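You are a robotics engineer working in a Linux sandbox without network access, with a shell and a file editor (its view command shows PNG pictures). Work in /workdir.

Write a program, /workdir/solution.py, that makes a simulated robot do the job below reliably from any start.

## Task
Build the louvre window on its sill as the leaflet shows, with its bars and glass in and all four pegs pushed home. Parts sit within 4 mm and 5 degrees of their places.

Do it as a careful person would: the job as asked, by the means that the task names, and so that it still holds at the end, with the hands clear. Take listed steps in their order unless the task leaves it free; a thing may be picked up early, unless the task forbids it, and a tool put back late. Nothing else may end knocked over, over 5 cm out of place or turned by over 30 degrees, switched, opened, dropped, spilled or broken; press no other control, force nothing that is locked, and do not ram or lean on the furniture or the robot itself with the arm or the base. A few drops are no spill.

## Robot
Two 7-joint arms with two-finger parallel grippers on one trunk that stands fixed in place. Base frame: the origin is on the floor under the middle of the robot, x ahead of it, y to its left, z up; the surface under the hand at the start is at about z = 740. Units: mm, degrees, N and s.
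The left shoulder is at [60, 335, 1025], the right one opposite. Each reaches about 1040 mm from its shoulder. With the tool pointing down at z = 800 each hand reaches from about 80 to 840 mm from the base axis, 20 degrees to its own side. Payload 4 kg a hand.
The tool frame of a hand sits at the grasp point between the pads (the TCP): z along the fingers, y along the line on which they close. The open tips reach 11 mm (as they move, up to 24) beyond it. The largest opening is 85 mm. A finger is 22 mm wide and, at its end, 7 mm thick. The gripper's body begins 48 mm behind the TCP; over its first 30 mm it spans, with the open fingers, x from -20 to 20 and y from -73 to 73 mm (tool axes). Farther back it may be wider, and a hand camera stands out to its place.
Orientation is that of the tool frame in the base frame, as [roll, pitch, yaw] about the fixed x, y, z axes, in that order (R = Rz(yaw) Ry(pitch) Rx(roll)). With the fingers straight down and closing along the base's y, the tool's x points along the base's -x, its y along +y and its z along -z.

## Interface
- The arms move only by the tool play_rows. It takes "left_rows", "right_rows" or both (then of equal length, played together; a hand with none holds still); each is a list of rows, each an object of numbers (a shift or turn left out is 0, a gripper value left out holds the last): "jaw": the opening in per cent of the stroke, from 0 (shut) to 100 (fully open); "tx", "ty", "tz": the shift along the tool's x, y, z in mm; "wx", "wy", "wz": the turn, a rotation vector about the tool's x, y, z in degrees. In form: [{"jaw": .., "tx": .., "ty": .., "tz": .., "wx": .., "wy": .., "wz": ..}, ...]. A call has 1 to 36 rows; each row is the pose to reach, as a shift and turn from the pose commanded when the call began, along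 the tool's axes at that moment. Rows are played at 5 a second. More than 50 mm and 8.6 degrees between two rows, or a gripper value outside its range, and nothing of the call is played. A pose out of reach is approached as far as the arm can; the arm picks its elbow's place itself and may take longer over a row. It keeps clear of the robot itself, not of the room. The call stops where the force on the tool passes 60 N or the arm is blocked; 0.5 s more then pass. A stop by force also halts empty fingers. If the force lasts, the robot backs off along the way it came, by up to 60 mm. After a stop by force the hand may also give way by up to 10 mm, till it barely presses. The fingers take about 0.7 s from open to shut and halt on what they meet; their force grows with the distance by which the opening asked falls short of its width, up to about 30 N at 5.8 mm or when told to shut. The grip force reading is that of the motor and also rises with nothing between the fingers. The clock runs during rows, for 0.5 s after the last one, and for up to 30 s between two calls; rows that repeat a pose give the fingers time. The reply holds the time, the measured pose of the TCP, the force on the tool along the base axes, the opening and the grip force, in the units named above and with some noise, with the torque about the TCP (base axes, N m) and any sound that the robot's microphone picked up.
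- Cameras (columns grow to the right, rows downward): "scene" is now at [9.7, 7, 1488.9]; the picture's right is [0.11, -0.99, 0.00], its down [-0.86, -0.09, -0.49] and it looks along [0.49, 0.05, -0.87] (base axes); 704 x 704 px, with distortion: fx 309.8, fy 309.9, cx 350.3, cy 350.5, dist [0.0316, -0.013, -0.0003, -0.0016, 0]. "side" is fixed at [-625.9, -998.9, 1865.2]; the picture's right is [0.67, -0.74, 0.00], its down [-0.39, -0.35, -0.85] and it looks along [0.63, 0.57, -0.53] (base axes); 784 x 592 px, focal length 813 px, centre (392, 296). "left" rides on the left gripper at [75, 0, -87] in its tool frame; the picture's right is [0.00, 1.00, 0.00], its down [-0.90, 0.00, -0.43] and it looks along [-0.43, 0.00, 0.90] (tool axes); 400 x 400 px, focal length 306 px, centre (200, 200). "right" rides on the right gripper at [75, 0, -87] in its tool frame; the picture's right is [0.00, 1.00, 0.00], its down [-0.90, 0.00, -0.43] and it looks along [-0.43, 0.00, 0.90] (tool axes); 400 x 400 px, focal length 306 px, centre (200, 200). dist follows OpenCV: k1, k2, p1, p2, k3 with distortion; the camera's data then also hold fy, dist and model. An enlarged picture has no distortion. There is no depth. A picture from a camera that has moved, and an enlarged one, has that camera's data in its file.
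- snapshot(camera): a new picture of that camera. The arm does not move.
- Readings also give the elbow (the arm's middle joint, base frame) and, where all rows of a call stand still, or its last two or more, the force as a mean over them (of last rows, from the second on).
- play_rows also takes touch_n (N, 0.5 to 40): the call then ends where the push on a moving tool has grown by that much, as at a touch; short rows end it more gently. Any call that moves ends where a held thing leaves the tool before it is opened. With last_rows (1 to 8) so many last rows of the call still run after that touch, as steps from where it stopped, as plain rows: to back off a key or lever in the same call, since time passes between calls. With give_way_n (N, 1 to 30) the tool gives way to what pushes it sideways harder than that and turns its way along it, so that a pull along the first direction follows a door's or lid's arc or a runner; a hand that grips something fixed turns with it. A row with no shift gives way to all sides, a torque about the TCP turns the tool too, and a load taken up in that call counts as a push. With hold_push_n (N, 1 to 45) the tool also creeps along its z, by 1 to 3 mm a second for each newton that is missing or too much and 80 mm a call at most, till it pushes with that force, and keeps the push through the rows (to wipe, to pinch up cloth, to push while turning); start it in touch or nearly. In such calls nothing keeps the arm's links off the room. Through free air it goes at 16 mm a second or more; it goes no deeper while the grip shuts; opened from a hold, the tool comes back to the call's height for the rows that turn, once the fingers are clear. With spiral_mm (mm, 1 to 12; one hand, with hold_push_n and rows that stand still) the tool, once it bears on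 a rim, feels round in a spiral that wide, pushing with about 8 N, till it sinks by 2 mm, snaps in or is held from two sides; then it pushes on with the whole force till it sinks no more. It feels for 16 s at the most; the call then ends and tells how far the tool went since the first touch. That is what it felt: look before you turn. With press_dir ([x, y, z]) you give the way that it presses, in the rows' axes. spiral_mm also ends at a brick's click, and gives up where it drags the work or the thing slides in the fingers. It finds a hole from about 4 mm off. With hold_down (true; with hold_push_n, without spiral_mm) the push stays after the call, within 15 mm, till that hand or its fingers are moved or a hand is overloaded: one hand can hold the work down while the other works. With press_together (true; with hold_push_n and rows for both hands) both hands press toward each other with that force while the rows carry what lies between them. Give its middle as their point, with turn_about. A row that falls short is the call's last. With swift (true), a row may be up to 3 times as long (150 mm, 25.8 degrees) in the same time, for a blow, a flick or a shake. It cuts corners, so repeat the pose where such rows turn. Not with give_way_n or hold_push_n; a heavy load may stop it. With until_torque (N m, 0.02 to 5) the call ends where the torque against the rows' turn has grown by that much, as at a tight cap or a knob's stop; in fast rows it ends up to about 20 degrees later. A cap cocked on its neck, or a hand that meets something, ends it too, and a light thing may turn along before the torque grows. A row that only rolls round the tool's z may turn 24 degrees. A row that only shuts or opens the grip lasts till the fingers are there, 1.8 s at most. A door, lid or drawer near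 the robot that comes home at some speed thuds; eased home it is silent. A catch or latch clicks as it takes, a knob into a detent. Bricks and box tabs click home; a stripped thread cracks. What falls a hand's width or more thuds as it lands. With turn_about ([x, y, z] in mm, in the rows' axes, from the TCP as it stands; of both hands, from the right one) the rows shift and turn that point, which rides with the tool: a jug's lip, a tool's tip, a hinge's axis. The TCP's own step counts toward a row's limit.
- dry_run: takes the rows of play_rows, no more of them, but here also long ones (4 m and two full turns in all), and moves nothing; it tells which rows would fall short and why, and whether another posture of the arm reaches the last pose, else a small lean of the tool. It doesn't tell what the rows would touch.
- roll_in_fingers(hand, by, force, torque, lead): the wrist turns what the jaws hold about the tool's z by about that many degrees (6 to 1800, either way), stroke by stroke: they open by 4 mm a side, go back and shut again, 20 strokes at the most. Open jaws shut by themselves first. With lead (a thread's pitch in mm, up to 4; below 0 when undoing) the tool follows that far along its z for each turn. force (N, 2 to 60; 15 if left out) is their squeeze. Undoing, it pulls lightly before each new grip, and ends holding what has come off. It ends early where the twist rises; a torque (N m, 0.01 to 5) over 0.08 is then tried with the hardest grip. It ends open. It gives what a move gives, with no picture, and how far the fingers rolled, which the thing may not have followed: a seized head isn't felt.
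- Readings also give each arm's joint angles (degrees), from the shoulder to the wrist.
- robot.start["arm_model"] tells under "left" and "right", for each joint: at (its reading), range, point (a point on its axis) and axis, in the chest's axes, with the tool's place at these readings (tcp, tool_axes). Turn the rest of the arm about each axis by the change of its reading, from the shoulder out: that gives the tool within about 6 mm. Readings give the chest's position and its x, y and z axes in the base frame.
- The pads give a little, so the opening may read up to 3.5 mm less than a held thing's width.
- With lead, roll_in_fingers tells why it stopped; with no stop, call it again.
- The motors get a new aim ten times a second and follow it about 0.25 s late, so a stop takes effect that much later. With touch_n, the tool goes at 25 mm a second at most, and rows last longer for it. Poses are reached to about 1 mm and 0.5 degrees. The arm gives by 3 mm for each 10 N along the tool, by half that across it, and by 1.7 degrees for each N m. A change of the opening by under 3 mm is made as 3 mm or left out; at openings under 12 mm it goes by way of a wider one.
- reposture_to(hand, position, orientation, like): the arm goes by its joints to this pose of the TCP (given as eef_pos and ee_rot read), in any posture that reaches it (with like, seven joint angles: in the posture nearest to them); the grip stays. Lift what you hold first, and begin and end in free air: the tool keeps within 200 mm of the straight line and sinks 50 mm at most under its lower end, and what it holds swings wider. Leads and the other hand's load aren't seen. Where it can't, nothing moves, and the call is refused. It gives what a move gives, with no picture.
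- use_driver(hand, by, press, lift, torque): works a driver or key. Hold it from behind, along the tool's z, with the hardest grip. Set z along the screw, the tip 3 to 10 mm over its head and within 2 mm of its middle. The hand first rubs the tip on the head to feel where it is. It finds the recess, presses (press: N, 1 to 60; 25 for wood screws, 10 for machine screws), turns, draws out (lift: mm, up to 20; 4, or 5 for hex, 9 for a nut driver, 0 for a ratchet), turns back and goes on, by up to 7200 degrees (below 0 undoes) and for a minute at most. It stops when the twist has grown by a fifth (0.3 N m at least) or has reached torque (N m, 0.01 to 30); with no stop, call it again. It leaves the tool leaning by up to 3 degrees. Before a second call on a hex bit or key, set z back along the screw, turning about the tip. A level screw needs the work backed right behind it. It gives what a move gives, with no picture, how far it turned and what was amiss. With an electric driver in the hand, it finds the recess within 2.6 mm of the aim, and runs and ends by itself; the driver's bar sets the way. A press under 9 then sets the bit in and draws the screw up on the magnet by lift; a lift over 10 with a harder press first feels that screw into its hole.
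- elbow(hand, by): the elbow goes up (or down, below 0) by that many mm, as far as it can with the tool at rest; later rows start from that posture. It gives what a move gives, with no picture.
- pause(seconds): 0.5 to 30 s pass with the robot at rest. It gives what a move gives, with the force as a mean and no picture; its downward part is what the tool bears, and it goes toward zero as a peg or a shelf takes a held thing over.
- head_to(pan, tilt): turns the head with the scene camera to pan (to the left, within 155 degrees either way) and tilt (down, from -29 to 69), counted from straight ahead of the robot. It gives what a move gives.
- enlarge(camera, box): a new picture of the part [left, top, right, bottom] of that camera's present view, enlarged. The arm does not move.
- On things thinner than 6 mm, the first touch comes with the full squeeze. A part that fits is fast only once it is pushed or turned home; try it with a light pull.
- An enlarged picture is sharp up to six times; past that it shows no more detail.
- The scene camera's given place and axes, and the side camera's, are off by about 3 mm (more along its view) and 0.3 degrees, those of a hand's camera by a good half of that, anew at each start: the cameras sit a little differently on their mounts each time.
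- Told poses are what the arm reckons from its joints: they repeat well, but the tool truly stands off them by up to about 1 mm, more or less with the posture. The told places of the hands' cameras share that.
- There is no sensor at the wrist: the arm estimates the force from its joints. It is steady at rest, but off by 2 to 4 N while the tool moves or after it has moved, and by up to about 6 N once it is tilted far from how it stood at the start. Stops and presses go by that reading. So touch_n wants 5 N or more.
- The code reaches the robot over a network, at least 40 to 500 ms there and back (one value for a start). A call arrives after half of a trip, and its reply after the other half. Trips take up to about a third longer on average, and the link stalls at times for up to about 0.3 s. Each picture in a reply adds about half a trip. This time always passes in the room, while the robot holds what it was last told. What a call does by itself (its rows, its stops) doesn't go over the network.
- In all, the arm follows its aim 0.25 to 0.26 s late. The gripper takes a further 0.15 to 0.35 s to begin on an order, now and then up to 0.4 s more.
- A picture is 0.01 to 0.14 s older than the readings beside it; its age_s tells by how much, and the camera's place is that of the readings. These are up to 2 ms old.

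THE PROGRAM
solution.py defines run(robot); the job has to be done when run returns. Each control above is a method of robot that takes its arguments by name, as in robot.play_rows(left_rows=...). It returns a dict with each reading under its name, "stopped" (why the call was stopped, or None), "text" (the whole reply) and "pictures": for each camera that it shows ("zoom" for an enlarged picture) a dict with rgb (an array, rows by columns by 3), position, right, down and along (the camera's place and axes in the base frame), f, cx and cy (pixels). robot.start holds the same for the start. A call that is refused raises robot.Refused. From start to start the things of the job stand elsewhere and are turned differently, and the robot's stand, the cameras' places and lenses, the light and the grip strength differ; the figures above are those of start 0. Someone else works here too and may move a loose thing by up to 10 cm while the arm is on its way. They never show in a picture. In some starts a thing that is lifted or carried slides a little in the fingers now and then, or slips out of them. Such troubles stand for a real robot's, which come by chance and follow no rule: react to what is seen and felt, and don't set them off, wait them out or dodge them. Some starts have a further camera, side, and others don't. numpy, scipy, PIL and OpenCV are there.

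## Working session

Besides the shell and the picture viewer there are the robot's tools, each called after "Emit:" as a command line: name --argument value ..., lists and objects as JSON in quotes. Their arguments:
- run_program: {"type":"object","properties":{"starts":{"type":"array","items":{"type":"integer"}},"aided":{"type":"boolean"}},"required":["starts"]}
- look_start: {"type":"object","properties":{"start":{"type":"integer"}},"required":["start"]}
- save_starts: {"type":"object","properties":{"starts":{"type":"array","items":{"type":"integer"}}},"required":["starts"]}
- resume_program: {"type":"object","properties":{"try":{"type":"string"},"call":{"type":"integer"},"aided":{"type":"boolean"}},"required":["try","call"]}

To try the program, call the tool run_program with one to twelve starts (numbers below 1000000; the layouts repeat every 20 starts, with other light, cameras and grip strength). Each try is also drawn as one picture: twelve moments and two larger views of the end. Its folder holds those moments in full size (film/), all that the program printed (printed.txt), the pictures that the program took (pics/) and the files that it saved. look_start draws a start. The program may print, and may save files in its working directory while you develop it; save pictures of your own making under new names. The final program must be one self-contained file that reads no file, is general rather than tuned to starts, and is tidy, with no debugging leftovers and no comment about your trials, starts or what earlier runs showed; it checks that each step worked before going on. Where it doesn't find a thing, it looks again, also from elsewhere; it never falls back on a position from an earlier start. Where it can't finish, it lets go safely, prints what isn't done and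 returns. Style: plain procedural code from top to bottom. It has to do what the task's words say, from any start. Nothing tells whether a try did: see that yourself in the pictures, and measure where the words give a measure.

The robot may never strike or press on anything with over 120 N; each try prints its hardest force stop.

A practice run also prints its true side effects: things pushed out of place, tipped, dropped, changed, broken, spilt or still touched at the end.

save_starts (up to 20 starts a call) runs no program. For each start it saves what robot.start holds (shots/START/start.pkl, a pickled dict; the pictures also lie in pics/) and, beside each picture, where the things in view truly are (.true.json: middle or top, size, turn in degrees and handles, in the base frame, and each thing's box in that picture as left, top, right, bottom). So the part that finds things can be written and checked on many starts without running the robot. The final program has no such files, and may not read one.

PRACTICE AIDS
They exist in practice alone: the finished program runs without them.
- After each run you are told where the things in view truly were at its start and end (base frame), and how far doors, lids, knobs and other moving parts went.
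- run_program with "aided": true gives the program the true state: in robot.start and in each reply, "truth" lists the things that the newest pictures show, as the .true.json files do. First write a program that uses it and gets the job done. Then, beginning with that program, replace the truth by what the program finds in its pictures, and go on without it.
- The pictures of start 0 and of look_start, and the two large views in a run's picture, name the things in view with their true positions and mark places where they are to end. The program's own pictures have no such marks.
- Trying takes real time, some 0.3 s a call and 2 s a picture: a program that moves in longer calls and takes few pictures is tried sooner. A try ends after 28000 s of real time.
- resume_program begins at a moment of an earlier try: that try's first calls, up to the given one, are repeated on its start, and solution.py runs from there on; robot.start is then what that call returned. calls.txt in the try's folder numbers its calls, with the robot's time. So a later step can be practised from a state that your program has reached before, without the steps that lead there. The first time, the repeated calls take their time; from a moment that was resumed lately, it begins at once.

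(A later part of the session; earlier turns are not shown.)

View /tmp/m.png

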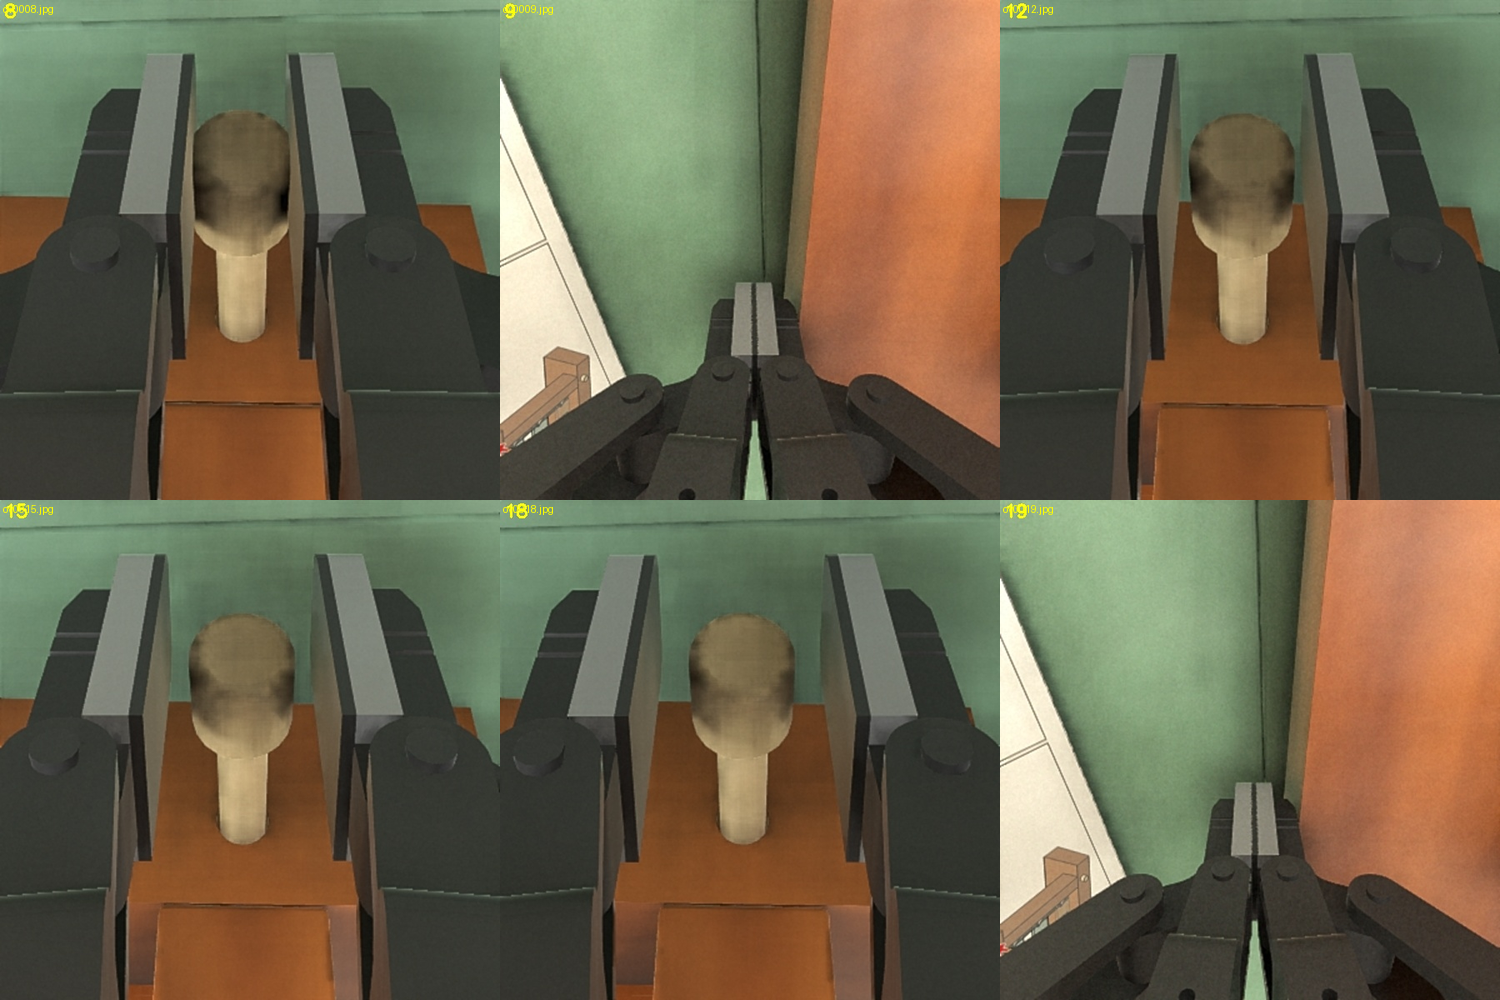

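```bash
cd /workdir && wc -l dev/*.py && cat dev/10_head.py
```

```text
  228 dev/10_head.py
  302 dev/20_vision.py
  166 dev/30_motion.py
  129 dev/40_find.py
  104 dev/50_handle.py
  214 dev/60_steps.py
   20 dev/90_run.py
   47 dev/base0.py
   61 dev/dbg.py
   50 dev/ik.py
    7 dev/lay.py
   73 dev/off.py
   27 dev/t1.py
   22 dev/t10.py
   14 dev/t11.py
   30 dev/t12.py
   51 dev/t13.py
   12 dev/t14.py
   16 dev/t15.py
   47 dev/t2.py
   37 dev/t3.py
   18 dev/t4.py
   10 dev/t5.py
   30 dev/t6.py
   13 dev/t7.py
    8 dev/t8.py
   16 dev/t9.py
   65 dev/tools.py
 1817 total
"""Builds the louvre window: bars, jambs, sill pegs, glass blades, head rail, head pegs.

Every part has an outline model that is fitted to the edges in the pictures: where it
lies, again in the fingers just before it goes in, and once more where it ends.
Poses are 4 x 4 matrices in the base frame, in mm. The sill's frame has its origin in the
middle of its top, x away from the robot, y along the sill and z up.
"""
import cv2
import numpy as np
from scipy.spatial.transform import Rotation

TABLE = 740.0
CLEAR = 1090.0                      # an empty hand at this height passes over everything
UP = np.array([0.0, 0.0, 1.0])
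HANDS = ("left", "right")
SHOULDER = {"left": np.array([60.0, 335.0, 1025.0]), "right": np.array([60.0, -335.0, 1025.0])}
PARKED = {"left": [-19.0, 12.0, -10.0, 68.0, 2.0, 100.0, 160.0], "right": [-29.0, 14.0, -25.0, 67.0, 6.0, 100.0, 156.0]}
WRIST = 309.5                       # from the grasp point back to the wrist

FRAME_X = -33.0                     # the plane of the jambs and the head rail, on the sill
JAMB_Y = 139.0
BAR_X, BAR_PITCH = -13.0, 44.0
BAR_LENGTH, BAR_DEPTH = 254.0, 30.0
JAMB_HEIGHT, TENON = 210.0, 29.0
CLIP_LEAN, CLIP_PITCH, CLIP_DEPTH = 30.0, 66.0, 63.5
PEG_HEAD, PEG_SHAFT, PEG_ROOM = 16.0, 50.0, 105.0
PRESS = 44.0                        # the push that a peg gets at the most, in N
ROLLS = (0, -10, 10, -19, 19, -27, 27)  # how far the hand may be rolled about a peg

# Slack: how far a thing may be off, along and about its own axes (mm, degrees).
ON_TABLE = (10, 10, 0, 0, 0, 5)
IN_FINGERS = (4, 1, 5, 0.7, 3, 0.7)
BAR_PLAY = (0, 0, 0, 1.8, 1.8, 0)
LENS = (1, 1, 1, 0.1, 0.1, 0.1)

GAMMA = 1.8
# Colours, as log(red / green) and log(blue / green) beyond those of the table.
TINT = {"wood": (0.95, -0.3), "beech": (0.48, -0.13), "glass": (0.1, 0.19)}

job = {}                            # the robot, its last readings, its cameras and the parts


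class Trouble(Exception):
    """A step that could not be done."""


class Astray(Trouble):
    """A part has left the fingers, or is not where it was put."""


# ---------------------------------------------------------------- geometry

def shift(x=0.0, y=0.0, z=0.0):
    pose = np.eye(4)
    pose[:3, 3] = x, y, z
    return pose


def turn(axis, degrees):
    pose = np.eye(4)
    pose[:3, :3] = Rotation.from_euler(axis, degrees, degrees=True).as_matrix()
    return pose


def from_twist(twist):
    """The pose for a shift (mm) and a rotation vector (degrees)."""
    pose = shift(*twist[:3])
    pose[:3, :3] = Rotation.from_rotvec(twist[3:], degrees=True).as_matrix()
    return pose


def between(start, end):
    """The shift and rotation vector that lead from start to end, in the axes of start."""
    step = inverse(start) @ end
    return np.r_[step[:3, 3], Rotation.from_matrix(step[:3, :3]).as_rotvec(degrees=True)]


def inverse(pose):
    return np.linalg.inv(pose)


def apply(pose, points):
    return np.asarray(points, float) @ pose[:3, :3].T + pose[:3, 3]


def norm(vector):
    return np.linalg.norm(vector, axis=-1)


def yaw_of(pose):
    return np.degrees(np.arctan2(pose[1, 0], pose[0, 0]))


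def level(pose):
    """The pose with its place and heading, stood upright."""
    return shift(*pose[:3, 3]) @ turn("z", yaw_of(pose))


def pointing(lean=0.0, spin=0.0):
    """A tool that points down, spun about its axis, its fingers leaning ahead."""
    return turn("y", -lean) @ turn("z", spin) @ turn("y", 180)


# ---------------------------------------------------------------- models of the parts
# A model has solid boxes that hide what lies behind them, sharp edges (points with
# their directions), round pieces whose outline depends on the view, and spots of colour.

def box(low, high, pose=np.eye(4)):
    low, high = np.array(low, float), np.array(high, float)
    return pose @ shift(*(low + high) / 2), np.abs(high - low) / 2


def line(a, b, step=3.0):
    a, b = np.array(a, float), np.array(b, float)
    count = max(1, int(norm(b - a) / step))
    points = a + np.outer((np.arange(count) + 0.5) / count, b - a)
    return np.hstack([points, np.tile((b - a) / norm(b - a), (count, 1))])


def box_edges(solid, step=3.0):
    pose, half = solid
    edges = []
    for axis in range(3):
        for a, b in ((1, 1), (1, -1), (-1, 1), (-1, -1)):
            ends = np.roll([[-1, a, b], [1, a, b]], axis, axis=1) * half
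            edges.append(line(*apply(pose, ends), step))
    return np.vstack(edges)


def rectangle(pose, half_x, half_y, step=2.0):
    corners = apply(pose, [(-half_x, -half_y, 0), (half_x, -half_y, 0), (half_x, half_y, 0), (-half_x, half_y, 0)])
    return np.vstack([line(corners[i - 1], corners[i], step) for i in range(4)])


def ring(pose, radius, count=20):
    angle = np.arange(count) * 2 * np.pi / count
    cos, sin, zero = np.cos(angle), np.sin(angle), np.zeros(count)
    return np.hstack([apply(pose, radius * np.c_[cos, sin, zero]), np.c_[-sin, cos, zero] @ pose[:3, :3].T])


def turned_piece(pose, profile):
    """Points on a round piece; profile lists (z, radius)."""
    return np.vstack([ring(pose @ shift(z=z), radius, 32)[:, :3] for z, radius in profile])


def model(solids, edges=(), rounds=(), spots=(), tint=None):
    return {"solids": solids, "edges": np.vstack([np.zeros((0, 6)), *edges]), "rounds": rounds,
            "spots": np.vstack([np.zeros((0, 6)), *spots])[:, :3], "tint": tint}


def beam_model(depth, length, height, middle, mortise, bar_radius, peg_z):
    """The sill or the head rail; the origin is in the middle of its top."""
    solid = box((-depth / 2, -length / 2, -height), (depth / 2, length / 2, 0))
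    edges = [box_edges(solid, 5.0)]
    for y in (-JAMB_Y, JAMB_Y):
        edges.append(rectangle(shift(middle, y), mortise[0] / 2, mortise[1] / 2))
        edges.append(ring(shift(-depth / 2, y, peg_z) @ turn("y", 90), 4.5, 32))
    for k in range(-2, 3):
        edges.append(ring(shift(middle + BAR_X - FRAME_X, k * BAR_PITCH), bar_radius, 14))
    spots = [rectangle(np.eye(4), depth / 2 - 5, length / 2 - 8, 25.0)]
    return model([solid], edges, spots=spots, tint="wood")


def clip_frame(index):
    """A clip's floor in the jamb's frame: z runs out of its mouth, x across it."""
    return shift(6.8, 0, 7.2 + CLIP_PITCH * index) @ turn("y", -CLIP_LEAN)


def jamb_model(side):
    """The left (side 1) or right (-1) jamb; the origin is in the middle of its lower shoulder."""
    top = JAMB_HEIGHT + TENON
    solids = [box((-29, -14, 0), (29, 14, JAMB_HEIGHT)),
              box((-9, -14, JAMB_HEIGHT), (9, 14, top - 4)), box((-9, -14, 4 - TENON), (9, 14, 0))]
    solids += [box((-6.4, -14 * side, -3), (6.4, -27.4 * side, CLIP_DEPTH), clip_frame(k)) for k in range(3)]
    edges = [box_edges(solid, step) for solid, step in zip(solids, (4, 2, 2, 5, 5, 5))]
    edges += [rectangle(shift(z=z), 6, 11) for z in (top, -TENON)]
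    edges += [ring(shift(-9, 0, z) @ turn("y", 90), 5.0) for z in (JAMB_HEIGHT + 15, -15)]
    spots = [line((-24, 8 * side, 10), (-24, 8 * side, JAMB_HEIGHT - 10), 15), line((0, 0, JAMB_HEIGHT), (0, 0, top - 4))]
    return model(solids, edges, spots=spots, tint="wood")


def bar_model():
    """The origin is at the foot."""
    profile = [(0, 2), (5, 5), (BAR_LENGTH - 5, 5), (BAR_LENGTH, 2)]
    return model([box((-3.6, -3.6, 3), (3.6, 3.6, BAR_LENGTH - 3))], rounds=[turned_piece(np.eye(4), profile)])


def peg_model():
    """The origin is under the head; x runs along the shaft."""
    head = turned_piece(turn("y", 90), [(-PEG_HEAD, 6.2), (0.5 - PEG_HEAD, 7.2), (1.5 - PEG_HEAD, 7.7), (-1, 7.7), (0, 7)])
    shaft = turned_piece(turn("y", 90), [(0, 4.1), (PEG_SHAFT - 6, 4.1), (PEG_SHAFT, 2.5)])
    solids = [box((-PEG_HEAD, -5.4, -5.4), (0, 5.4, 5.4)), box((0, -2.9, -2.9), (PEG_SHAFT - 4, 2.9, 2.9))]
    return model(solids, rounds=[head, shaft])


def blade_model():
    """The origin is in the middle of the lower edge; y runs along the blade."""
    solid = box((-2.5, -123, 0), (2.5, 123, 76))
    edges = [rectangle(shift(z=76), 2.5, 123, 4.0)]
    edges += [rectangle(shift(0, y, 38) @ turn("x", 90), 2.5, 38) for y in (-123, 123)]
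    edges += [line((-2.5, y, 76), (2.5, y, 76), 0.6) for y in (-123, 123)]
    return model([solid], edges, spots=[line((0, -122, 76), (0, 122, 76), 6)], tint="glass")


def block_model(length, width, height):
    """A beech holder; the origin is in the middle of its top."""
    solid = box((-length / 2, -width / 2, -height), (length / 2, width / 2, 0))
    spots = [rectangle(np.eye(4), length / 2 - 6, width / 2 - 6, 15.0)]
    return model([solid], [box_edges(solid)], spots=spots, tint="beech")


def new_part(name, shape, pose, holder=None):
    """A thing of the job. One that has a holder goes where that goes, and is given in its frame."""
    part = {"name": name, "model": shape, "holder": holder, "pose": holder["pose"] @ pose if holder else pose}
    job["parts"].append(part)
    return part


def contents(holder):
    return [part for part in job["parts"] if part["holder"] is holder]


def relocate(thing, pose, apart=()):
    """Notes a thing's new pose, and with it those of what it holds, but for the parts listed."""
    for part in contents(thing):
        if not any(part is other for other in apart):
            part["pose"] = pose @ inverse(thing["pose"]) @ part["pose"]
    thing["pose"] = pose
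```

```bash
cd /workdir && cat dev/20_vision.py
```

```text
# ---------------------------------------------------------------- pictures

def lens_pose(camera):
    """Where a camera is told to be now."""
    return job["scene"]["told"] if camera == "scene" else tool_pose(camera) @ job[camera]["on_tool"]


def told_pose(picture):
    pose = shift(*picture["position"])
    pose[:3, :3] = Rotation.from_matrix(np.c_[picture["right"], picture["down"], picture["along"]]).as_matrix()
    return pose


def develop(rgb):
    """Linear light, in which edges lie true, and log brightness, in which shadows matter little."""
    rgb = rgb.astype(np.float32)
    shade = np.log(cv2.GaussianBlur(rgb, (0, 0), 1.0) + 12)
    slopes = [cv2.Sobel(shade, cv2.CV_32F, *way) / 8 for way in ((1, 0), (0, 1))]
    return {"light": cv2.GaussianBlur((rgb + 12) ** GAMMA, (0, 0), 0.8), "size": len(rgb), "slopes": slopes,
            "tints": shade[..., ::2] - shade[..., 1:2],
            "grain": max(0.002, float(np.median(norm(slopes[0][::3, ::3]))))}


def set_up_cameras():
    for camera in ("scene",) + HANDS:
        picture = job["last"]["pictures"][camera]
        job[camera] = {"told": told_pose(picture), "f": picture["f"], "size": picture["rgb"].shape[0],
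                       "centre": np.array([picture["cx"], picture["cy"]]), "mount": np.eye(4)}
        if camera in HANDS:
            tool = tool_pose(camera)
            job[camera].update(pose=tool, model=model([]), on_tool=inverse(tool) @ told_pose(picture))


def arm_solids(hand, own_camera):
    """Rough boxes round an arm, to know what it hides."""
    tool, half = tool_pose(hand), job["last"][hand + "_width"] / 2
    solids = []
    for side in (-1, 1):
        solids.append(box((-11.5, side * half, -30), (11.5, side * (half + 8), finger_reach(2 * half) + 0.5), tool))
        solids.append(box((-18, side * (half + 2), -80), (18, side * (half + 36), -12), tool))
    if not own_camera:
        solids += [box((-46, -46, -350), (46, 46, -80), tool), box((0, -48, -185), (85, 48, -140), tool),
                   box((20, -20, -140), (100, 20, -80), tool), box((-21, -45 - half, -80), (21, 45 + half, -47), tool)]
        elbow = np.array(job["last"][hand + "_elbow"])
        for end in (SHOULDER[hand], apply(tool, (0, 0, -310))):
            link = shift(*elbow)
            link[:3, :3] = Rotation.align_vectors([end - elbow], [(0, 0, 1)])[0].as_matrix()
            solids.append(box((-50, -50, -50), (50, 50, norm(end - elbow) + 50), link))
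    return solids


def look(camera, points=None, margin=15.0):
    """A picture, enlarged round the given points as far as that shows more."""
    lens = job[camera]
    size, low = lens["size"], np.zeros(2)
    if points is not None:
        seen = apply(inverse(lens_pose(camera) @ lens["mount"]), np.atleast_2d(points))
        depth = np.maximum(seen[:, 2:], 20.0)
        pixels, pad = lens["centre"] + lens["f"] * seen[:, :2] / depth, margin * lens["f"] / depth
        first, last = np.clip((pixels - pad).min(0), 0, size), np.clip((pixels + pad).max(0), 0, size)
        size = np.clip((last - first).max(), size / 6, size)
        low = np.clip((first + last - size) / 2, 0, lens["size"] - size)
    picture = job["robot"].enlarge(camera=camera, box=[float(v) for v in (*low, *(low + size))])["pictures"]["zoom"]
    view = {"camera": camera, "told": told_pose(picture), "f": picture["f"], **develop(picture["rgb"]),
            "centre": np.array([picture["cx"], picture["cy"]]),
            "arms": [solid for hand in HANDS for solid in arm_solids(hand, hand == camera)]}
    view["pose"] = view["told"] @ lens["mount"]
    if "table" not in lens:
        colours = view["tints"].reshape(-1, 2)
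        lens["table"] = np.median(colours[colours[:, 0] < np.percentile(colours[:, 0], 8) + 0.1], axis=0)
    return view


def project(view, points):
    seen = apply(inverse(view["pose"]), points)
    return view["centre"] + view["f"] * seen[..., :2] / np.maximum(seen[..., 2:], 1.0)


def sample(image, pixels):
    pixels = (pixels - 0.5).astype(np.float32)
    return cv2.remap(image, pixels[..., 0], pixels[..., 1], cv2.INTER_LINEAR, borderMode=cv2.BORDER_REPLICATE)


def hidden(points, eye, solids):
    """Which points lie in or behind one of the boxes."""
    covered = np.zeros(len(points), bool)
    for pose, half in solids:
        start = (points - pose[:3, 3]) @ pose[:3, :3]
        ray = (eye - pose[:3, 3]) @ pose[:3, :3] - start + 1e-9
        near, far = (-half + 0.05 - start) / ray, (half - 0.05 - start) / ray
        enter, leave = np.minimum(near, far).max(1), np.maximum(near, far).min(1)
        covered |= (enter < leave) & (leave > 0) & (enter < 1)
    return covered


def solids_of(part):
    return [(part["pose"] @ pose, half) for pose, half in part["model"]["solids"]]


def members(thing):
    """A hand or a rack that has no model of its own is known by what it holds."""
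    return [thing] if thing["model"]["solids"] else contents(thing)


def corners(thing):
    signs = np.array(np.meshgrid(*[(-1, 1)] * 3)).reshape(3, -1).T
    return np.vstack([apply(pose, signs * half) for part in members(thing) for pose, half in solids_of(part)])


def outline(view, thing, alone=False):
    """The edges that the view should show, in the thing's frame.

    For a thing taken alone, only itself and its contents count as hiding them.
    """
    others = [thing] + contents(thing) if alone else job["parts"]
    cover = [solid for part in others if part["model"]["tint"] != "glass" for solid in solids_of(part)]
    found = [np.zeros((0, 6))]
    for part in members(thing):
        edges = [part["model"]["edges"]]
        for cloud in part["model"]["rounds"]:
            pixels = project(view, apply(part["pose"], cloud)).astype(np.float32)
            hull = cloud[cv2.convexHull(pixels, returnPoints=False)[:, 0]]
            edges += [line(hull[i - 1], hull[i], 2.5) for i in range(len(hull))]
        edges = np.vstack(edges)
        if not alone:
            pixels = project(view, apply(part["pose"], edges[:, :3]))
            edges = edges[((pixels > 4) & (pixels < view["size"] - 4)).all(1)]
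        solids = cover + solids_of(part) + ([] if alone else view["arms"])
        edges = edges[~hidden(apply(part["pose"], edges[:, :3]), view["pose"][:3, 3], solids)]
        seat = inverse(thing["pose"]) @ part["pose"]
        found.append(np.c_[apply(seat, edges[:, :3]), edges[:, 3:] @ seat[:3, :3].T])
    return np.vstack(found)


def match_edges(view, part, reach):
    """Looks to both sides of the part's outline for the picture's edges, reach mm far.

    Gives the outline's points in the part's frame, the way in space that each is measured
    along, and how far that way the picture's edge lies (nan where there is none).
    """
    edges = outline(view, part)
    if len(edges) == 0:
        return np.zeros((0, 3)), np.zeros((0, 3)), np.zeros(0)
    points = apply(part["pose"], edges[:, :3])
    pixels = project(view, points)
    along = project(view, points + 0.1 * edges[:, 3:] @ part["pose"][:3, :3].T) - pixels
    along /= norm(along)[:, None] + 1e-9
    across = np.c_[-along[:, 1], along[:, 0]]
    seen = apply(inverse(view["pose"]), points)
    scale = view["f"] / seen[:, 2]
    width = max(reach * np.median(scale), 2.0)
    steps = np.arange(-np.ceil(width) - 1, np.ceil(width) + 1.1, 0.5)
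    grid = pixels[:, None] + steps[None, :, None] * across[:, None]
    profile = sum(sample(view["light"], grid + k * along[:, None]) for k in (-2, 0, 2))
    profile /= GAMMA * np.exp(np.log(profile).mean(1, keepdims=True))
    slope, steps = norm(profile[:, 2:] - profile[:, :-2]), steps[1:-1]
    before, peak, after = slope[:, :-2], slope[:, 1:-1], slope[:, 2:]
    merit = np.sqrt(peak) * ((peak >= before) & (peak > after) & (peak > 3 * view["grain"]))
    merit *= np.exp(-(steps[1:-1] / width) ** 2)
    best = np.arange(len(points)), merit.argmax(1)
    bend = np.minimum(before[best] - 2 * peak[best] + after[best], -1e-9)
    offset = steps[1:-1][best[1]] + 0.25 * (before[best] - after[best]) / bend
    way = np.c_[across, -(across * seen[:, :2]).sum(1) / seen[:, 2]] @ view["pose"][:3, :3].T
    return edges[:, :3], way, np.where(merit[best] > 0, offset / scale, np.nan)


def support(views, part):
    """The share of the part's visible outline that has an edge in the pictures. Glare blurs that of glass."""
    tolerance = 1.5 if part["model"]["tint"] == "glass" else 0.8
    offsets = np.concatenate([match_edges(view, part, 1.25 * tolerance)[2] for view in views])
    return np.sum(np.abs(offsets) < tolerance) / max(len(offsets), 20)


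def fit(views, free, reach=3.0, mounts=None, expected=None):
    """Moves parts until their outlines lie on the pictures' edges.

    free lists (part, slack), the slack being how far it may be off its present (or expected)
    pose along and about its own axes. mounts gives a slack to cameras. Gives their fitted mounts.
    """
    mounts = mounts or {}
    seats = {view["camera"]: inverse(view["told"]) @ view["pose"] for view in views}
    nodes = [part for part, _ in free] + [{"pose": seats[camera]} for camera in mounts]
    slack = np.concatenate([np.array(s, float) for s in [s for _, s in free] + list(mounts.values())]) + 1e-4
    priors = (expected or [part["pose"] for part, _ in free]) + [job[camera]["mount"] for camera in mounts]
    column = {camera: 6 * (len(free) + i) for i, camera in enumerate(mounts)}
    for reach in np.geomspace(reach, 1.0, 6):
        rows, offsets = [], []
        for view in views:
            for i, (part, _) in enumerate(free):
                points, way, offset = match_edges(view, part, reach)
                found = np.isfinite(offset)
                points, way = points[found], way[found]
                row = np.zeros((len(points), len(slack)))
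                local = way @ part["pose"][:3, :3]
                row[:, 6 * i:6 * i + 6] = np.c_[local, np.radians(np.cross(points, local))]
                if view["camera"] in mounts:
                    seen, local = apply(inverse(view["pose"]) @ part["pose"], points), way @ view["pose"][:3, :3]
                    first = column[view["camera"]]
                    row[:, first:first + 6] = -np.c_[local, np.radians(np.cross(seen, local))]
                rows.append(row)
                offsets.append(offset[found])
        rows, offsets = np.vstack(rows), np.concatenate(offsets)
        drift = np.concatenate([between(prior, node["pose"]) for prior, node in zip(priors, nodes)])
        step = np.zeros(len(slack))
        for spread in reach * np.array([1, 0.5, 0.3, 0.25, 0.25]):
            weighted = rows.T / (1 + ((offsets - rows @ step) / spread) ** 2) ** 2
            step = np.linalg.solve(weighted @ rows + np.diag(slack ** -2), weighted @ offsets - drift / slack ** 2)
        for node, twist in zip(nodes, step.reshape(-1, 6)):
            relocate(node, node["pose"] @ from_twist(twist), apart=nodes)
        for view in views:
            if view["camera"] in mounts:
                view["pose"] = view["told"] @ nodes[column[view["camera"]] // 6]["pose"]
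    return {camera: nodes[first // 6]["pose"] for camera, first in column.items()}


def edge_distances(view):
    """For eight directions, each pixel's distance from the nearest edge of that direction."""
    if "distances" not in view:
        dx, dy = view["slopes"]
        strongest = np.argmax(dx ** 2 + dy ** 2, axis=2)[..., None]
        dx, dy = (np.take_along_axis(slope, strongest, 2)[..., 0] for slope in (dx, dy))
        counts = [np.clip(slope * 20 / view["grain"], -30000, 30000).astype(np.int16) for slope in (dx, dy)]
        edges = cv2.Canny(*counts, 50, 100, L2gradient=True) > 0
        direction = np.arctan2(dy, dx) * 8 / np.pi
        maps = [~(edges & (np.abs((direction - k) % 8 - 4) < 0.9)) for k in range(8)]
        view["distances"] = np.stack([cv2.distanceTransform(m.astype(np.uint8), cv2.DIST_L2, 3) for m in maps])
    return view["distances"]


def rate_poses(view, part, edges, spots, twists, grain):
    """How well the edges and the spots of colour would match the view at each twist of the part."""
    seen_from = inverse(view["pose"]) @ part["pose"]
    turns = (seen_from[:3, :3] @ Rotation.from_rotvec(twists[:, 3:], degrees=True).as_matrix()).astype(np.float32)
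    origins = apply(seen_from, twists[:, :3]).astype(np.float32)[:, :, None]

    def place(points):
        seen = turns @ points.T.astype(np.float32) + origins
        scale = np.float32(view["f"]) / np.maximum(seen[:, 2], 1)
        u, v = seen[:, 0] * scale + np.float32(view["centre"][0]), seen[:, 1] * scale + np.float32(view["centre"][1])
        inside = (u > 0) & (v > 0) & (u < view["size"]) & (v < view["size"])
        return u, v, (v.astype(int) * inside, u.astype(int) * inside), inside, scale

    u, v, pixel, inside, scale = place(edges[:, :3])
    u2, v2 = place(edges[:, :3] + edges[:, 3:])[:2]
    direction = np.rint(np.arctan2(v2 - v, u2 - u) * (8 / np.pi)).astype(int) % 8
    distance = edge_distances(view)[(direction, *pixel)] / (grain * scale + 1)
    rating = (np.maximum(1 - distance, 0) * inside).mean(1)
    for tint, points in spots.items():
        _, _, pixel, inside, _ = place(points)
        rating *= 0.2 + 0.8 * (likeness(view, tint)[pixel] * inside).mean(1)
    return rating


def likeness(view, tint):
    """How much each pixel has that colour, from 0 to 1."""
    if tint not in view:
        off = view["tints"] - job[view["camera"]]["table"] - TINT[tint]
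        view[tint] = np.exp(-(norm(off) / (0.1 + 0.25 * norm(TINT[tint]))) ** 4)
    return view[tint]


def search(views, thing, span):
    """Moves the thing to its best match within span, along and about its own axes."""
    random, span = np.random.default_rng(0), np.array(span, float)
    wide = span[:3].max() > 30
    shown = [(view, outline(view, thing, alone=wide)) for view in views]
    shown = [(view, random.permutation(edges)[:160], len(edges)) for view, edges in shown if len(edges) > 5]
    if not shown:
        return
    spots = {}
    if wide and members(thing)[0]["model"]["tint"]:
        points = [apply(inverse(thing["pose"]) @ part["pose"], part["model"]["spots"]) for part in members(thing)]
        spots[members(thing)[0]["model"]["tint"]] = random.permutation(np.vstack(points))[:40]
    points = np.vstack([edges for _, edges, _ in shown])[:, :3]
    levers = np.r_[1, 1, 1, [np.radians(norm(np.delete(points, axis, 1)).max()) for axis in range(3)]]
    twists = random.uniform(-span, span, (40000 if wide else 3000, 6))
    twists[0] = 0
    for grain in (12, 6, 3, 1.5) if wide else (5, 2.5, 1.2):
        rating = sum(count * np.concatenate([rate_poses(view, thing, edges, spots, twists[i:i + 4000], grain)
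                                             for i in range(0, len(twists), 4000)]) for view, edges, count in shown)
        best = twists[np.argsort(-rating)[:100]]
        jitter = random.normal(0, grain / 3, (3000, 6)) / levers
        twists = np.clip(np.vstack([best, np.repeat(best, 30, axis=0) + jitter]), -span, span)
    relocate(thing, thing["pose"] @ from_twist(best[0]))


def measure(views, thing, span, slack):
    """Finds a thing's pose within span of where it is expected. Gives the share of its outline that is seen there."""
    expected = thing["pose"]
    search(views, thing, span)
    fit(views, [(thing, slack)], 2.0, expected=[expected])
    return support(views, thing)


def align(view, anchor, span):
    """Roughly corrects a view's pose, so that it shows the anchor where that is known to be."""
    pose = anchor["pose"]
    if len(outline(view, anchor)) >= 15:
        search([view], anchor, span)
        view["pose"] = pose @ inverse(anchor["pose"]) @ view["pose"]
        relocate(anchor, pose)
```

```bash
cd /workdir && cat dev/30_motion.py
```

```text
# ---------------------------------------------------------------- motion

def tool_pose(hand):
    pose = shift(*job["last"][hand + "_eef_pos"])
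    pose[:3, :3] = Rotation.from_euler("xyz", job["last"][hand + "_ee_rot"], degrees=True).as_matrix()
    return pose


def finger_reach(opening):
    """How far the finger tips lie beyond the grasp point."""
    return 24 - 57 * (1 - np.sqrt(1 - (opening / 114 - 0.1) ** 2))


def call(control, **arguments):
    """Works a control of the robot, and makes sure that the hands still hold their parts."""
    reply = getattr(job["robot"], control)(**arguments)
    job["last"] = {**job["last"], **reply}
    for hand in HANDS:
        relocate(job[hand], tool_pose(hand))
        for part in contents(job[hand]):
            if reply[hand + "_width"] < job[hand]["width"] - 3:
                part["holder"] = None
                raise Astray("the %s slipped out of the fingers" % part["name"])
    return reply


def path(start, poses, stride):
    """Even steps along straight legs through the poses, with a rest at each corner."""
    steps = []
    for pose in poses:
        twist = between(start, pose)
        count = int(np.ceil(max(norm(twist[:3]) / stride, norm(twist[3:]) / 7.5)))
        steps += [start @ from_twist(twist * (i + 1) / count) for i in range(count)] + [pose]
        start = pose
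    return steps


def as_row(start, end):
    return dict(zip(("tx", "ty", "tz", "wx", "wy", "wz"), map(float, between(start, end))))


def play(hand, start, steps, opening=None, **options):
    """Plays the steps as rows. Tells whether they ran to their end."""
    while steps:
        batch, steps = steps[:36], steps[36:]
        rows = [as_row(start, step) for step in batch]
        if opening is not None:
            rows = [{**row, "jaw": float(min(opening / 0.85, 100))} for row in rows]
        if call("play_rows", **{hand + "_rows": rows}, **options)["stopped"]:
            call("pause", seconds=0.5)
            return False
        start = batch[-1]
    return True


def move(hand, *poses, stride=40.0, opening=None):
    """Moves the tool through free air, by way of the poses."""
    if max(strain(hand, pose) for pose in poses) > 12: note("STRAIN", hand, fmt([strain(hand, pose) for pose in poses]))  #D
    done = play(hand, tool_pose(hand), path(tool_pose(hand), poses, stride), opening)
    if norm(between(poses[-1], tool_pose(hand))) > 3: note("SHORT", hand, fmt(between(poses[-1], tool_pose(hand))), job["last"][hand + "_joint angles"])  #D
    if not done or norm(between(poses[-1], tool_pose(hand))) > 15:
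        raise Trouble("the %s arm did not get where it was sent" % hand)


def settle(hand, goal, point=(0, 0, 0)):
    """Moves the tool to the goal nearby, and a point that rides with it exactly so."""
    move(hand, goal, stride=10.0)
    for _ in range(2):
        miss = apply(goal, point) - apply(tool_pose(hand), point)
        if norm(miss) > 0.6:
            move(hand, shift(*miss) @ tool_pose(hand))


def feel(hand, goal, force, stride=2.0):
    """Moves the tool until it meets something. Tells whether it reached the goal first."""
    return play(hand, tool_pose(hand), path(tool_pose(hand), [goal], stride), touch_n=force)


def wiggle(hand, way, radius):
    """Moves the tool in small circles while it presses lightly along the way."""
    start = tool_pose(hand)
    way = way @ start[:3, :3]
    axes = Rotation.align_vectors([way], [UP])[0].as_matrix()
    circles = [(min(i, 24 - i, 3) / 3 * radius, i * np.pi / 6) for i in range(1, 25)]
    steps = [start @ shift(*axes @ (r * np.cos(angle), r * np.sin(angle), 0)) for r, angle in circles]
    play(hand, start, steps, hold_push_n=6, press_dir=way.tolist())


def press(way, distance):
    """Presses the right hand along the way until it stands firm, distance mm at most.

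    The left hand bears the push. The arms give under it, so after each step they are
    driven back toward their lines, and in the end they are eased off together.
    """
    def readings(name):
        return np.array([job["last"][hand + name] for hand in HANDS])

    def drive(steps, shares):
        aims[:] += steps
        rows = {hand + "_rows": [as_row(tool, shift(*step * share) @ tool) for share in shares]
                for hand, tool, step in zip(HANDS, tools, steps)}
        return not call("play_rows", **rows)["stopped"]

    tools, origins, unloaded = [tool_pose(hand) for hand in HANDS], readings("_eef_pos"), readings("_force")
    aims, before = np.zeros((2, 3)), 0.0
    for _ in range(50):
        gone, load = readings("_eef_pos") - origins, readings("_force") - unloaded
        depth = (gone[1] - gone[0]) @ way
        note("press", fmt(gone), fmt(aims - gone), fmt(load), job["last"]["left_ee_rot"], job["last"]["right_ee_rot"])  #D
        if norm(load).max() > PRESS or norm(aims - gone).max() > 27 or depth > distance:
            break
        across = 0.15 * load - 0.5 * gone
        along = [-1.5 * gone[0] @ way, 2.2 + np.clip(depth - before, 0, 2)]
        before = depth
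        if not drive(across + np.outer(along - across @ way, way), (0.7, 1)):
            return
    drive(readings("_eef_pos") - origins - aims, np.r_[1:9, 8] / 8)
    note("eased", fmt(readings("_eef_pos") - origins), fmt(readings("_force") - unloaded))  #D


def set_jaws(hand, opening):
    """Opens or shuts the fingers to that many mm, and gives their opening."""
    call("play_rows", **{hand + "_rows": [{"jaw": float(min(opening / 0.85, 100))}] * 2})
    return job["last"][hand + "_width"]


def raised(pose, by):
    return shift(z=by) @ pose


def aloft(hand, pose, height):
    """The tool's pose, raised to that height. An empty hand is tipped between its fingers as its reach requires."""
    pose = raised(pose, max(height - pose[2, 3], 0))
    tipped = [pose @ turn("y", angle) for angle in (0, 15, -15, 30, -30, 45, -45)]
    return pose if contents(job[hand]) else min(tipped, key=lambda tool: strain(hand, tool) + 999 * (tool[2, 2] > -0.45))


def travel(hand, goal, opening=None, height=CLEAR):
    """Goes up, over everything on the table, and down to the goal."""
    start = tool_pose(hand)
    way = [aloft(hand, pose, height) for pose in (start, goal)]
    if norm(start[:2, 3] - goal[:2, 3]) < 15 and norm(between(start, goal)[3:]) < 10:
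        way = []
    move(hand, *way, goal, opening=opening)


def park():
    """Puts the empty hands out of the way, their elbows out of the head's view."""
    for hand, side in zip(HANDS, (1, -1)):
        if contents(job[hand]):
            continue
        goal = shift(450, 410 * side, 1180) @ pointing(0, 30 * side)
        if norm(between(tool_pose(hand), goal)) > 10:
            travel(hand, goal)
        if side * job["last"][hand + "_elbow"][1] < 320:
            note("reposture", hand, job["last"][hand + "_joint angles"], job["last"][hand + "_elbow"])  #D
            call("reposture_to", hand=hand, position=goal[:3, 3].tolist(), orientation=[180.0, 0.0, side * -150.0],
                 like=PARKED[hand])
            note("    ->", job["last"][hand + "_joint angles"], job["last"][hand + "_elbow"], pp(tool_pose(hand)))  #D


def strain(hand, pose):
    """How far the arm would be stretched or folded beyond its easy reach."""
    reach = norm(apply(pose, (0, 0, -WRIST)) - SHOULDER[hand])
    return max(255 - reach, reach - 680, 0)
```

```bash
cd /workdir && cat dev/40_find.py
```

```text
# ---------------------------------------------------------------- finding things

def spot(views, thing, span=(8, 8, 0, 0, 0, 3)):
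    """Fits a thing that stands on the table to the views. Tells whether it is there; if not, it keeps its pose."""
    before = thing["pose"]
    there = measure(views, thing, span, ON_TABLE) > 0.55
    note("spot", thing["name"], [v["id"] for v in views], pp(thing["pose"]), fmt(between(before, thing["pose"])), "%.2f" % support(views, thing))  #D
    if not there:
        draw(views, [thing])  #D
        relocate(thing, before)
    return there


def find(thing):
    """Searches the table round a thing with the head's camera and, failing that, with a free hand's."""
    span = (200, 170, 0, 0, 0, 45)
    park()
    region = [corners(thing) + (x, y, 0) for x in (-span[0], span[0]) for y in (-span[1], span[1])]
    if spot([look("scene", np.vstack(region))], thing, span):
        spot([look("scene", corners(thing), 30)], thing)
        return
    x, y = thing["pose"][:2, 3]
    hand, side = ("left", 1) if y > 0 else ("right", -1)
    for ahead in () if contents(job[hand]) else (0, -100, 100):
        travel(hand, shift(x + ahead - 100, y, 1170) @ pointing(0, 15 * side))
        if spot([look(hand)], thing, span):
            return
    raise Trouble("cannot find the " + thing["name"])


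def survey():
    """Finds the sill, the rail and the holders of the other parts, each on its side of the table."""
    sill = new_part("sill", beam_model(124, 370, 40, FRAME_X, (18.8, 28.8), 5.25, -15), shift(550, 30, TABLE + 40))
    rail = new_part("head rail", beam_model(58, 350, 32, 0, (19.6, 29.6), 6.4, -16), shift(450, 30, TABLE + 32))
    rack = new_part("bar rack", block_model(220, 80, 40), shift(520, -220, TABLE + 40))
    block = new_part("peg block", block_model(55, 128, 37), shift(520, -340, TABLE + 37))
    stand = new_part("jamb stand", block_model(220, 80, 40), shift(520, 300, TABLE + 40))
    crate = new_part("rack of glass", model([]), shift(550, 450, TABLE + 10))
    job.update(sill=sill, rail=rail, rack=rack, block=block)
    job["bars"] = [new_part("bar", bar_model(), shift(42 * k, 0, -32), rack) for k in range(-2, 3)]
    for bar, hole in zip(job["bars"], (2, 1, 0, -1, -2)):
        bar["hole"] = hole
    job["jambs"] = [new_part("jamb", jamb_model(side), shift(-60 * side), stand) for side in (1, -1)]
    job["blades"] = [new_part("glass blade", blade_model(), shift(0, y) @ turn("z", 90), crate) for y in (-36, 0, 36)]
    for y in (-48, -16, 16, 48):
        new_part("peg", peg_model(), shift(-27.5, y, -14), block)
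    things = [sill, rail, rack, block, stand]
    for thing in things:
        find(thing)
    calibrate(things)
    find(crate)


def calibrate(things):
    """Fits the cameras' mounts, so that all their views agree on the things on the table."""
    sill, rail = things[:2]
    for _ in range(3):
        close = []
        middle = (sill["pose"][:3, 3] + rail["pose"][:3, 3]) / 2
        for hand, side in (("right", -1), ("left", 1)):
            close.append(look(hand))
            for yaw, back, aside, lean in ((-15, 30, 80, 0), (15, 120, 0, 15), (75, 40, 30, 0)):
                move(hand, shift(middle[0] - back, middle[1] + side * aside, CLEAR) @ turn("z", side * yaw) @ pointing(lean))
                close.append(look(hand))
            park()
        far = [look("scene", np.vstack([corners(thing) for thing in group]), 30) for group in (things[:2], things[2:4], things[4:])]
        if fit_mounts(close, far, things):
            return
        for thing in things:
            find(thing)
    raise Trouble("the cameras do not agree on where the things are")


def fit_mounts(close, far, things):
    """Places the things by the hands' views, and the head's camera by the things. Tells whether the views then agree."""
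    free = [(thing, ON_TABLE) for thing in things]
    slack = {hand: (2, 2, 2, 0.2, 0.2, 0.2) for hand in HANDS}
    for thing in things:
        search(close, thing, (25, 25, 0, 0, 0, 2))
    fit(close, free, 6.0, slack)
    align(far[0], things[0], (25, 25, 0, 0, 0, 2))
    for view in far:
        view["pose"] = far[0]["pose"]
    for reach in (5.0, 2.0):
        mounts = fit(close + far, free, reach, {"scene": (3, 3, 6, 0.3, 0.3, 0.3), **slack})
    agreement = [support(views, thing) for views in (close[:4], close[4:], far) for thing in things[:2]]
    for camera, mount in mounts.items(): note("mount", camera, pp(mount))  #D
    for thing in things: note(thing["name"], pp(thing["pose"]), fmt([support([v], thing) for v in close + far], 2))  #D
    note("agreement", fmt(agreement, 2))  #D
    if min(agreement) > 0.7:
        for camera, mount in mounts.items():
            job[camera]["mount"] = mount
    return min(agreement) > 0.7


def view_window():
    """A picture of the window with the arms out of the way, and the sill fitted to it."""
    sill = job["sill"]
    for _ in range(2):
        park()
        views = [look("scene", np.vstack([corners(part) for part in [sill] + contents(sill)]), 20)]
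        if spot(views, sill):
            return views
        find(sill)
    raise Trouble("cannot see the sill")


def locate(views, part, seats, play):
    """Looks for a part within play of these poses on the sill. Gives how far it is off the first, along and about its axes."""
    sill, found = job["sill"], []
    part["holder"] = sill
    for seat in seats:
        relocate(part, sill["pose"] @ seat)
        found.append((measure(views, part, play, np.array(play) / 2 + 0.3), part["pose"]))
    seen, pose = max(found, key=lambda result: result[0])
    relocate(part, pose)
    note("inspect", part["name"], views[0]["id"], fmt(between(sill["pose"] @ seats[0], pose)), fmt([f[0] for f in found], 2)); draw(views, [sill, part])  #D
    if seen < 0.55:
        part["holder"] = None
        raise Astray("the %s is not in its place" % part["name"])
    return between(sill["pose"] @ seats[0], pose)


def inspect(part, seats, play):
    """Locates a part that has just been put on the sill, in a new picture."""
    part["holder"] = job["sill"]
    relocate(part, job["sill"]["pose"] @ seats[0])
    return locate(view_window(), part, seats, play)
```

```bash
cd /workdir && cat dev/50_handle.py
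```

```text
# ---------------------------------------------------------------- handling parts

def held(hand):
    return contents(job[hand])[0]


def backed(tool, by):
    """The tool's pose, drawn back upward in the plane between its fingers."""
    way = UP - tool[:3, 1] * tool[2, 1]
    return shift(*way * by / norm(way)) @ tool


def pick(hand, part, grip, opening, width, hover=60.0):
    """Takes a part from above; grip is the tool's pose in the part's frame."""
    base = part["holder"] or part
    for _ in range(4):
        travel(hand, backed(part["pose"] @ grip, hover), opening)
        views = [look(hand, corners(base), 25)]
        if not spot(views, base):
            find(base)
            continue
        draw(views, [base] + contents(base))  #D
        goal = part["pose"] @ grip
        move(hand, backed(goal, 50))
        if feel(hand, goal, 10, stride=5.0):
            note("grip", part["name"], fmt(between(goal, tool_pose(hand))), job["last"][hand + "_joint angles"])  #D
            if abs(set_jaws(hand, 0) - width) < 3:
                part["holder"] = job[hand]
                job[hand].update(width=width, source=goal)
                return
            note("WIDTH", job["last"][hand + "_width"])  #D
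            set_jaws(hand, opening)
        move(hand, backed(tool_pose(hand), hover))
    raise Trouble("cannot get hold of the " + part["name"])


def tool_for(hand, goal):
    """The tool's pose that puts the held part at the goal."""
    return goal @ inverse(held(hand)["pose"]) @ tool_pose(hand)


def sight(hand, anchors, margin, span):
    """Measures the held part against the parts that it is to meet. Tells whether both were seen."""
    part = held(hand)
    before, points = part["pose"], corners(part)
    views = [look(hand, points[points[:, 2] < points[:, 2].min() + 130], margin), look("scene", points, 70)]
    for view in views:
        align(view, anchors[0], (3, 3, 3, 0, 0, 0))
    fit(views, [(anchor, np.zeros(6)) for anchor in anchors], 1.5, {view["camera"]: LENS for view in views})
    seen = min(support(views, anchors[0]), measure(views, job[hand], span, IN_FINGERS)) > 0.55
    note("sight", [v["id"] for v in views], fmt(between(tool_pose(hand), job[hand]["pose"])), "held", fmt([support([v], job[hand]) for v in views], 2), "anchors", fmt([support([v], a) for a in anchors for v in views], 2), seen, [fmt(apply(v["pose"] @ inverse(v["told"] @ job[v["camera"]]["mount"]), points.mean(0)) - points.mean(0), 1) for v in views]); draw(views, [job[hand]] + anchors)  #D
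    job[hand]["pose"] = tool_pose(hand)
    if not seen:
        part["pose"] = before
    return seen


def slide_in(hand, seat, way, force, circles, short):
    """Pushes the held part along the way to its seat; where it sticks, with circles of these radii.

    Tells whether it got there, or less than short mm from it.
    """
    part = held(hand)

    def left():
        note("in", fmt(between(seat, part["pose"]), 2), fmt(job["last"][hand + "_force"]))  #D
        return (seat[:3, 3] - part["pose"][:3, 3]) @ way
    for radius in (0, *circles):
        if radius:
            wiggle(hand, way, radius)
        feel(hand, shift(*way * (left() + 4)) @ tool_pose(hand), force)
        if left() < short:
            return True
    return False


def insert(hand, anchors, seat, entry, lead, force, gap=25.0, circles=(), short=6.0):
    """Puts the held part into its seat on the first of the anchors.

    entry leads from the seat to where the part just meets the mouth, in the part's frame.
    lead is the point that goes in first. Before each go it is measured, gap mm from the mouth.
    """
    part, entry = held(hand), np.array(entry, float)
    out = entry / norm(entry)
    for attempt in range(5):
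        goal = anchors[0]["pose"] @ seat
        move(hand, tool_for(hand, goal @ shift(*entry + gap * out)), stride=15.0)
        if not sight(hand, anchors, gap + 20, np.array([10, 2, 20, 1, 5, 1]) * (1.5 if attempt else 1)):
            continue
        settle(hand, tool_for(hand, goal @ shift(*entry + 5 * out)), apply(inverse(tool_pose(hand)) @ part["pose"], lead))
        note("lined", fmt(apply(part["pose"], lead) - apply(goal @ shift(*entry + 5 * out), lead), 2), fmt(between(goal, part["pose"])[3:], 2), job["last"][hand + "_joint angles"])  #D
        way = -goal[:3, :3] @ out
        if slide_in(hand, goal, way, force, circles, short):
            return
        depth = (part["pose"][:3, 3] - apply(goal, entry)) @ way
        move(hand, shift(*-way * (depth + 8)) @ tool_pose(hand), stride=3.0)
    raise Trouble("the %s does not go in" % part["name"])


def let_go(hand, opening, back=60.0):
    held(hand)["holder"] = None
    set_jaws(hand, opening)
    move(hand, backed(tool_pose(hand), back), stride=15.0)
```

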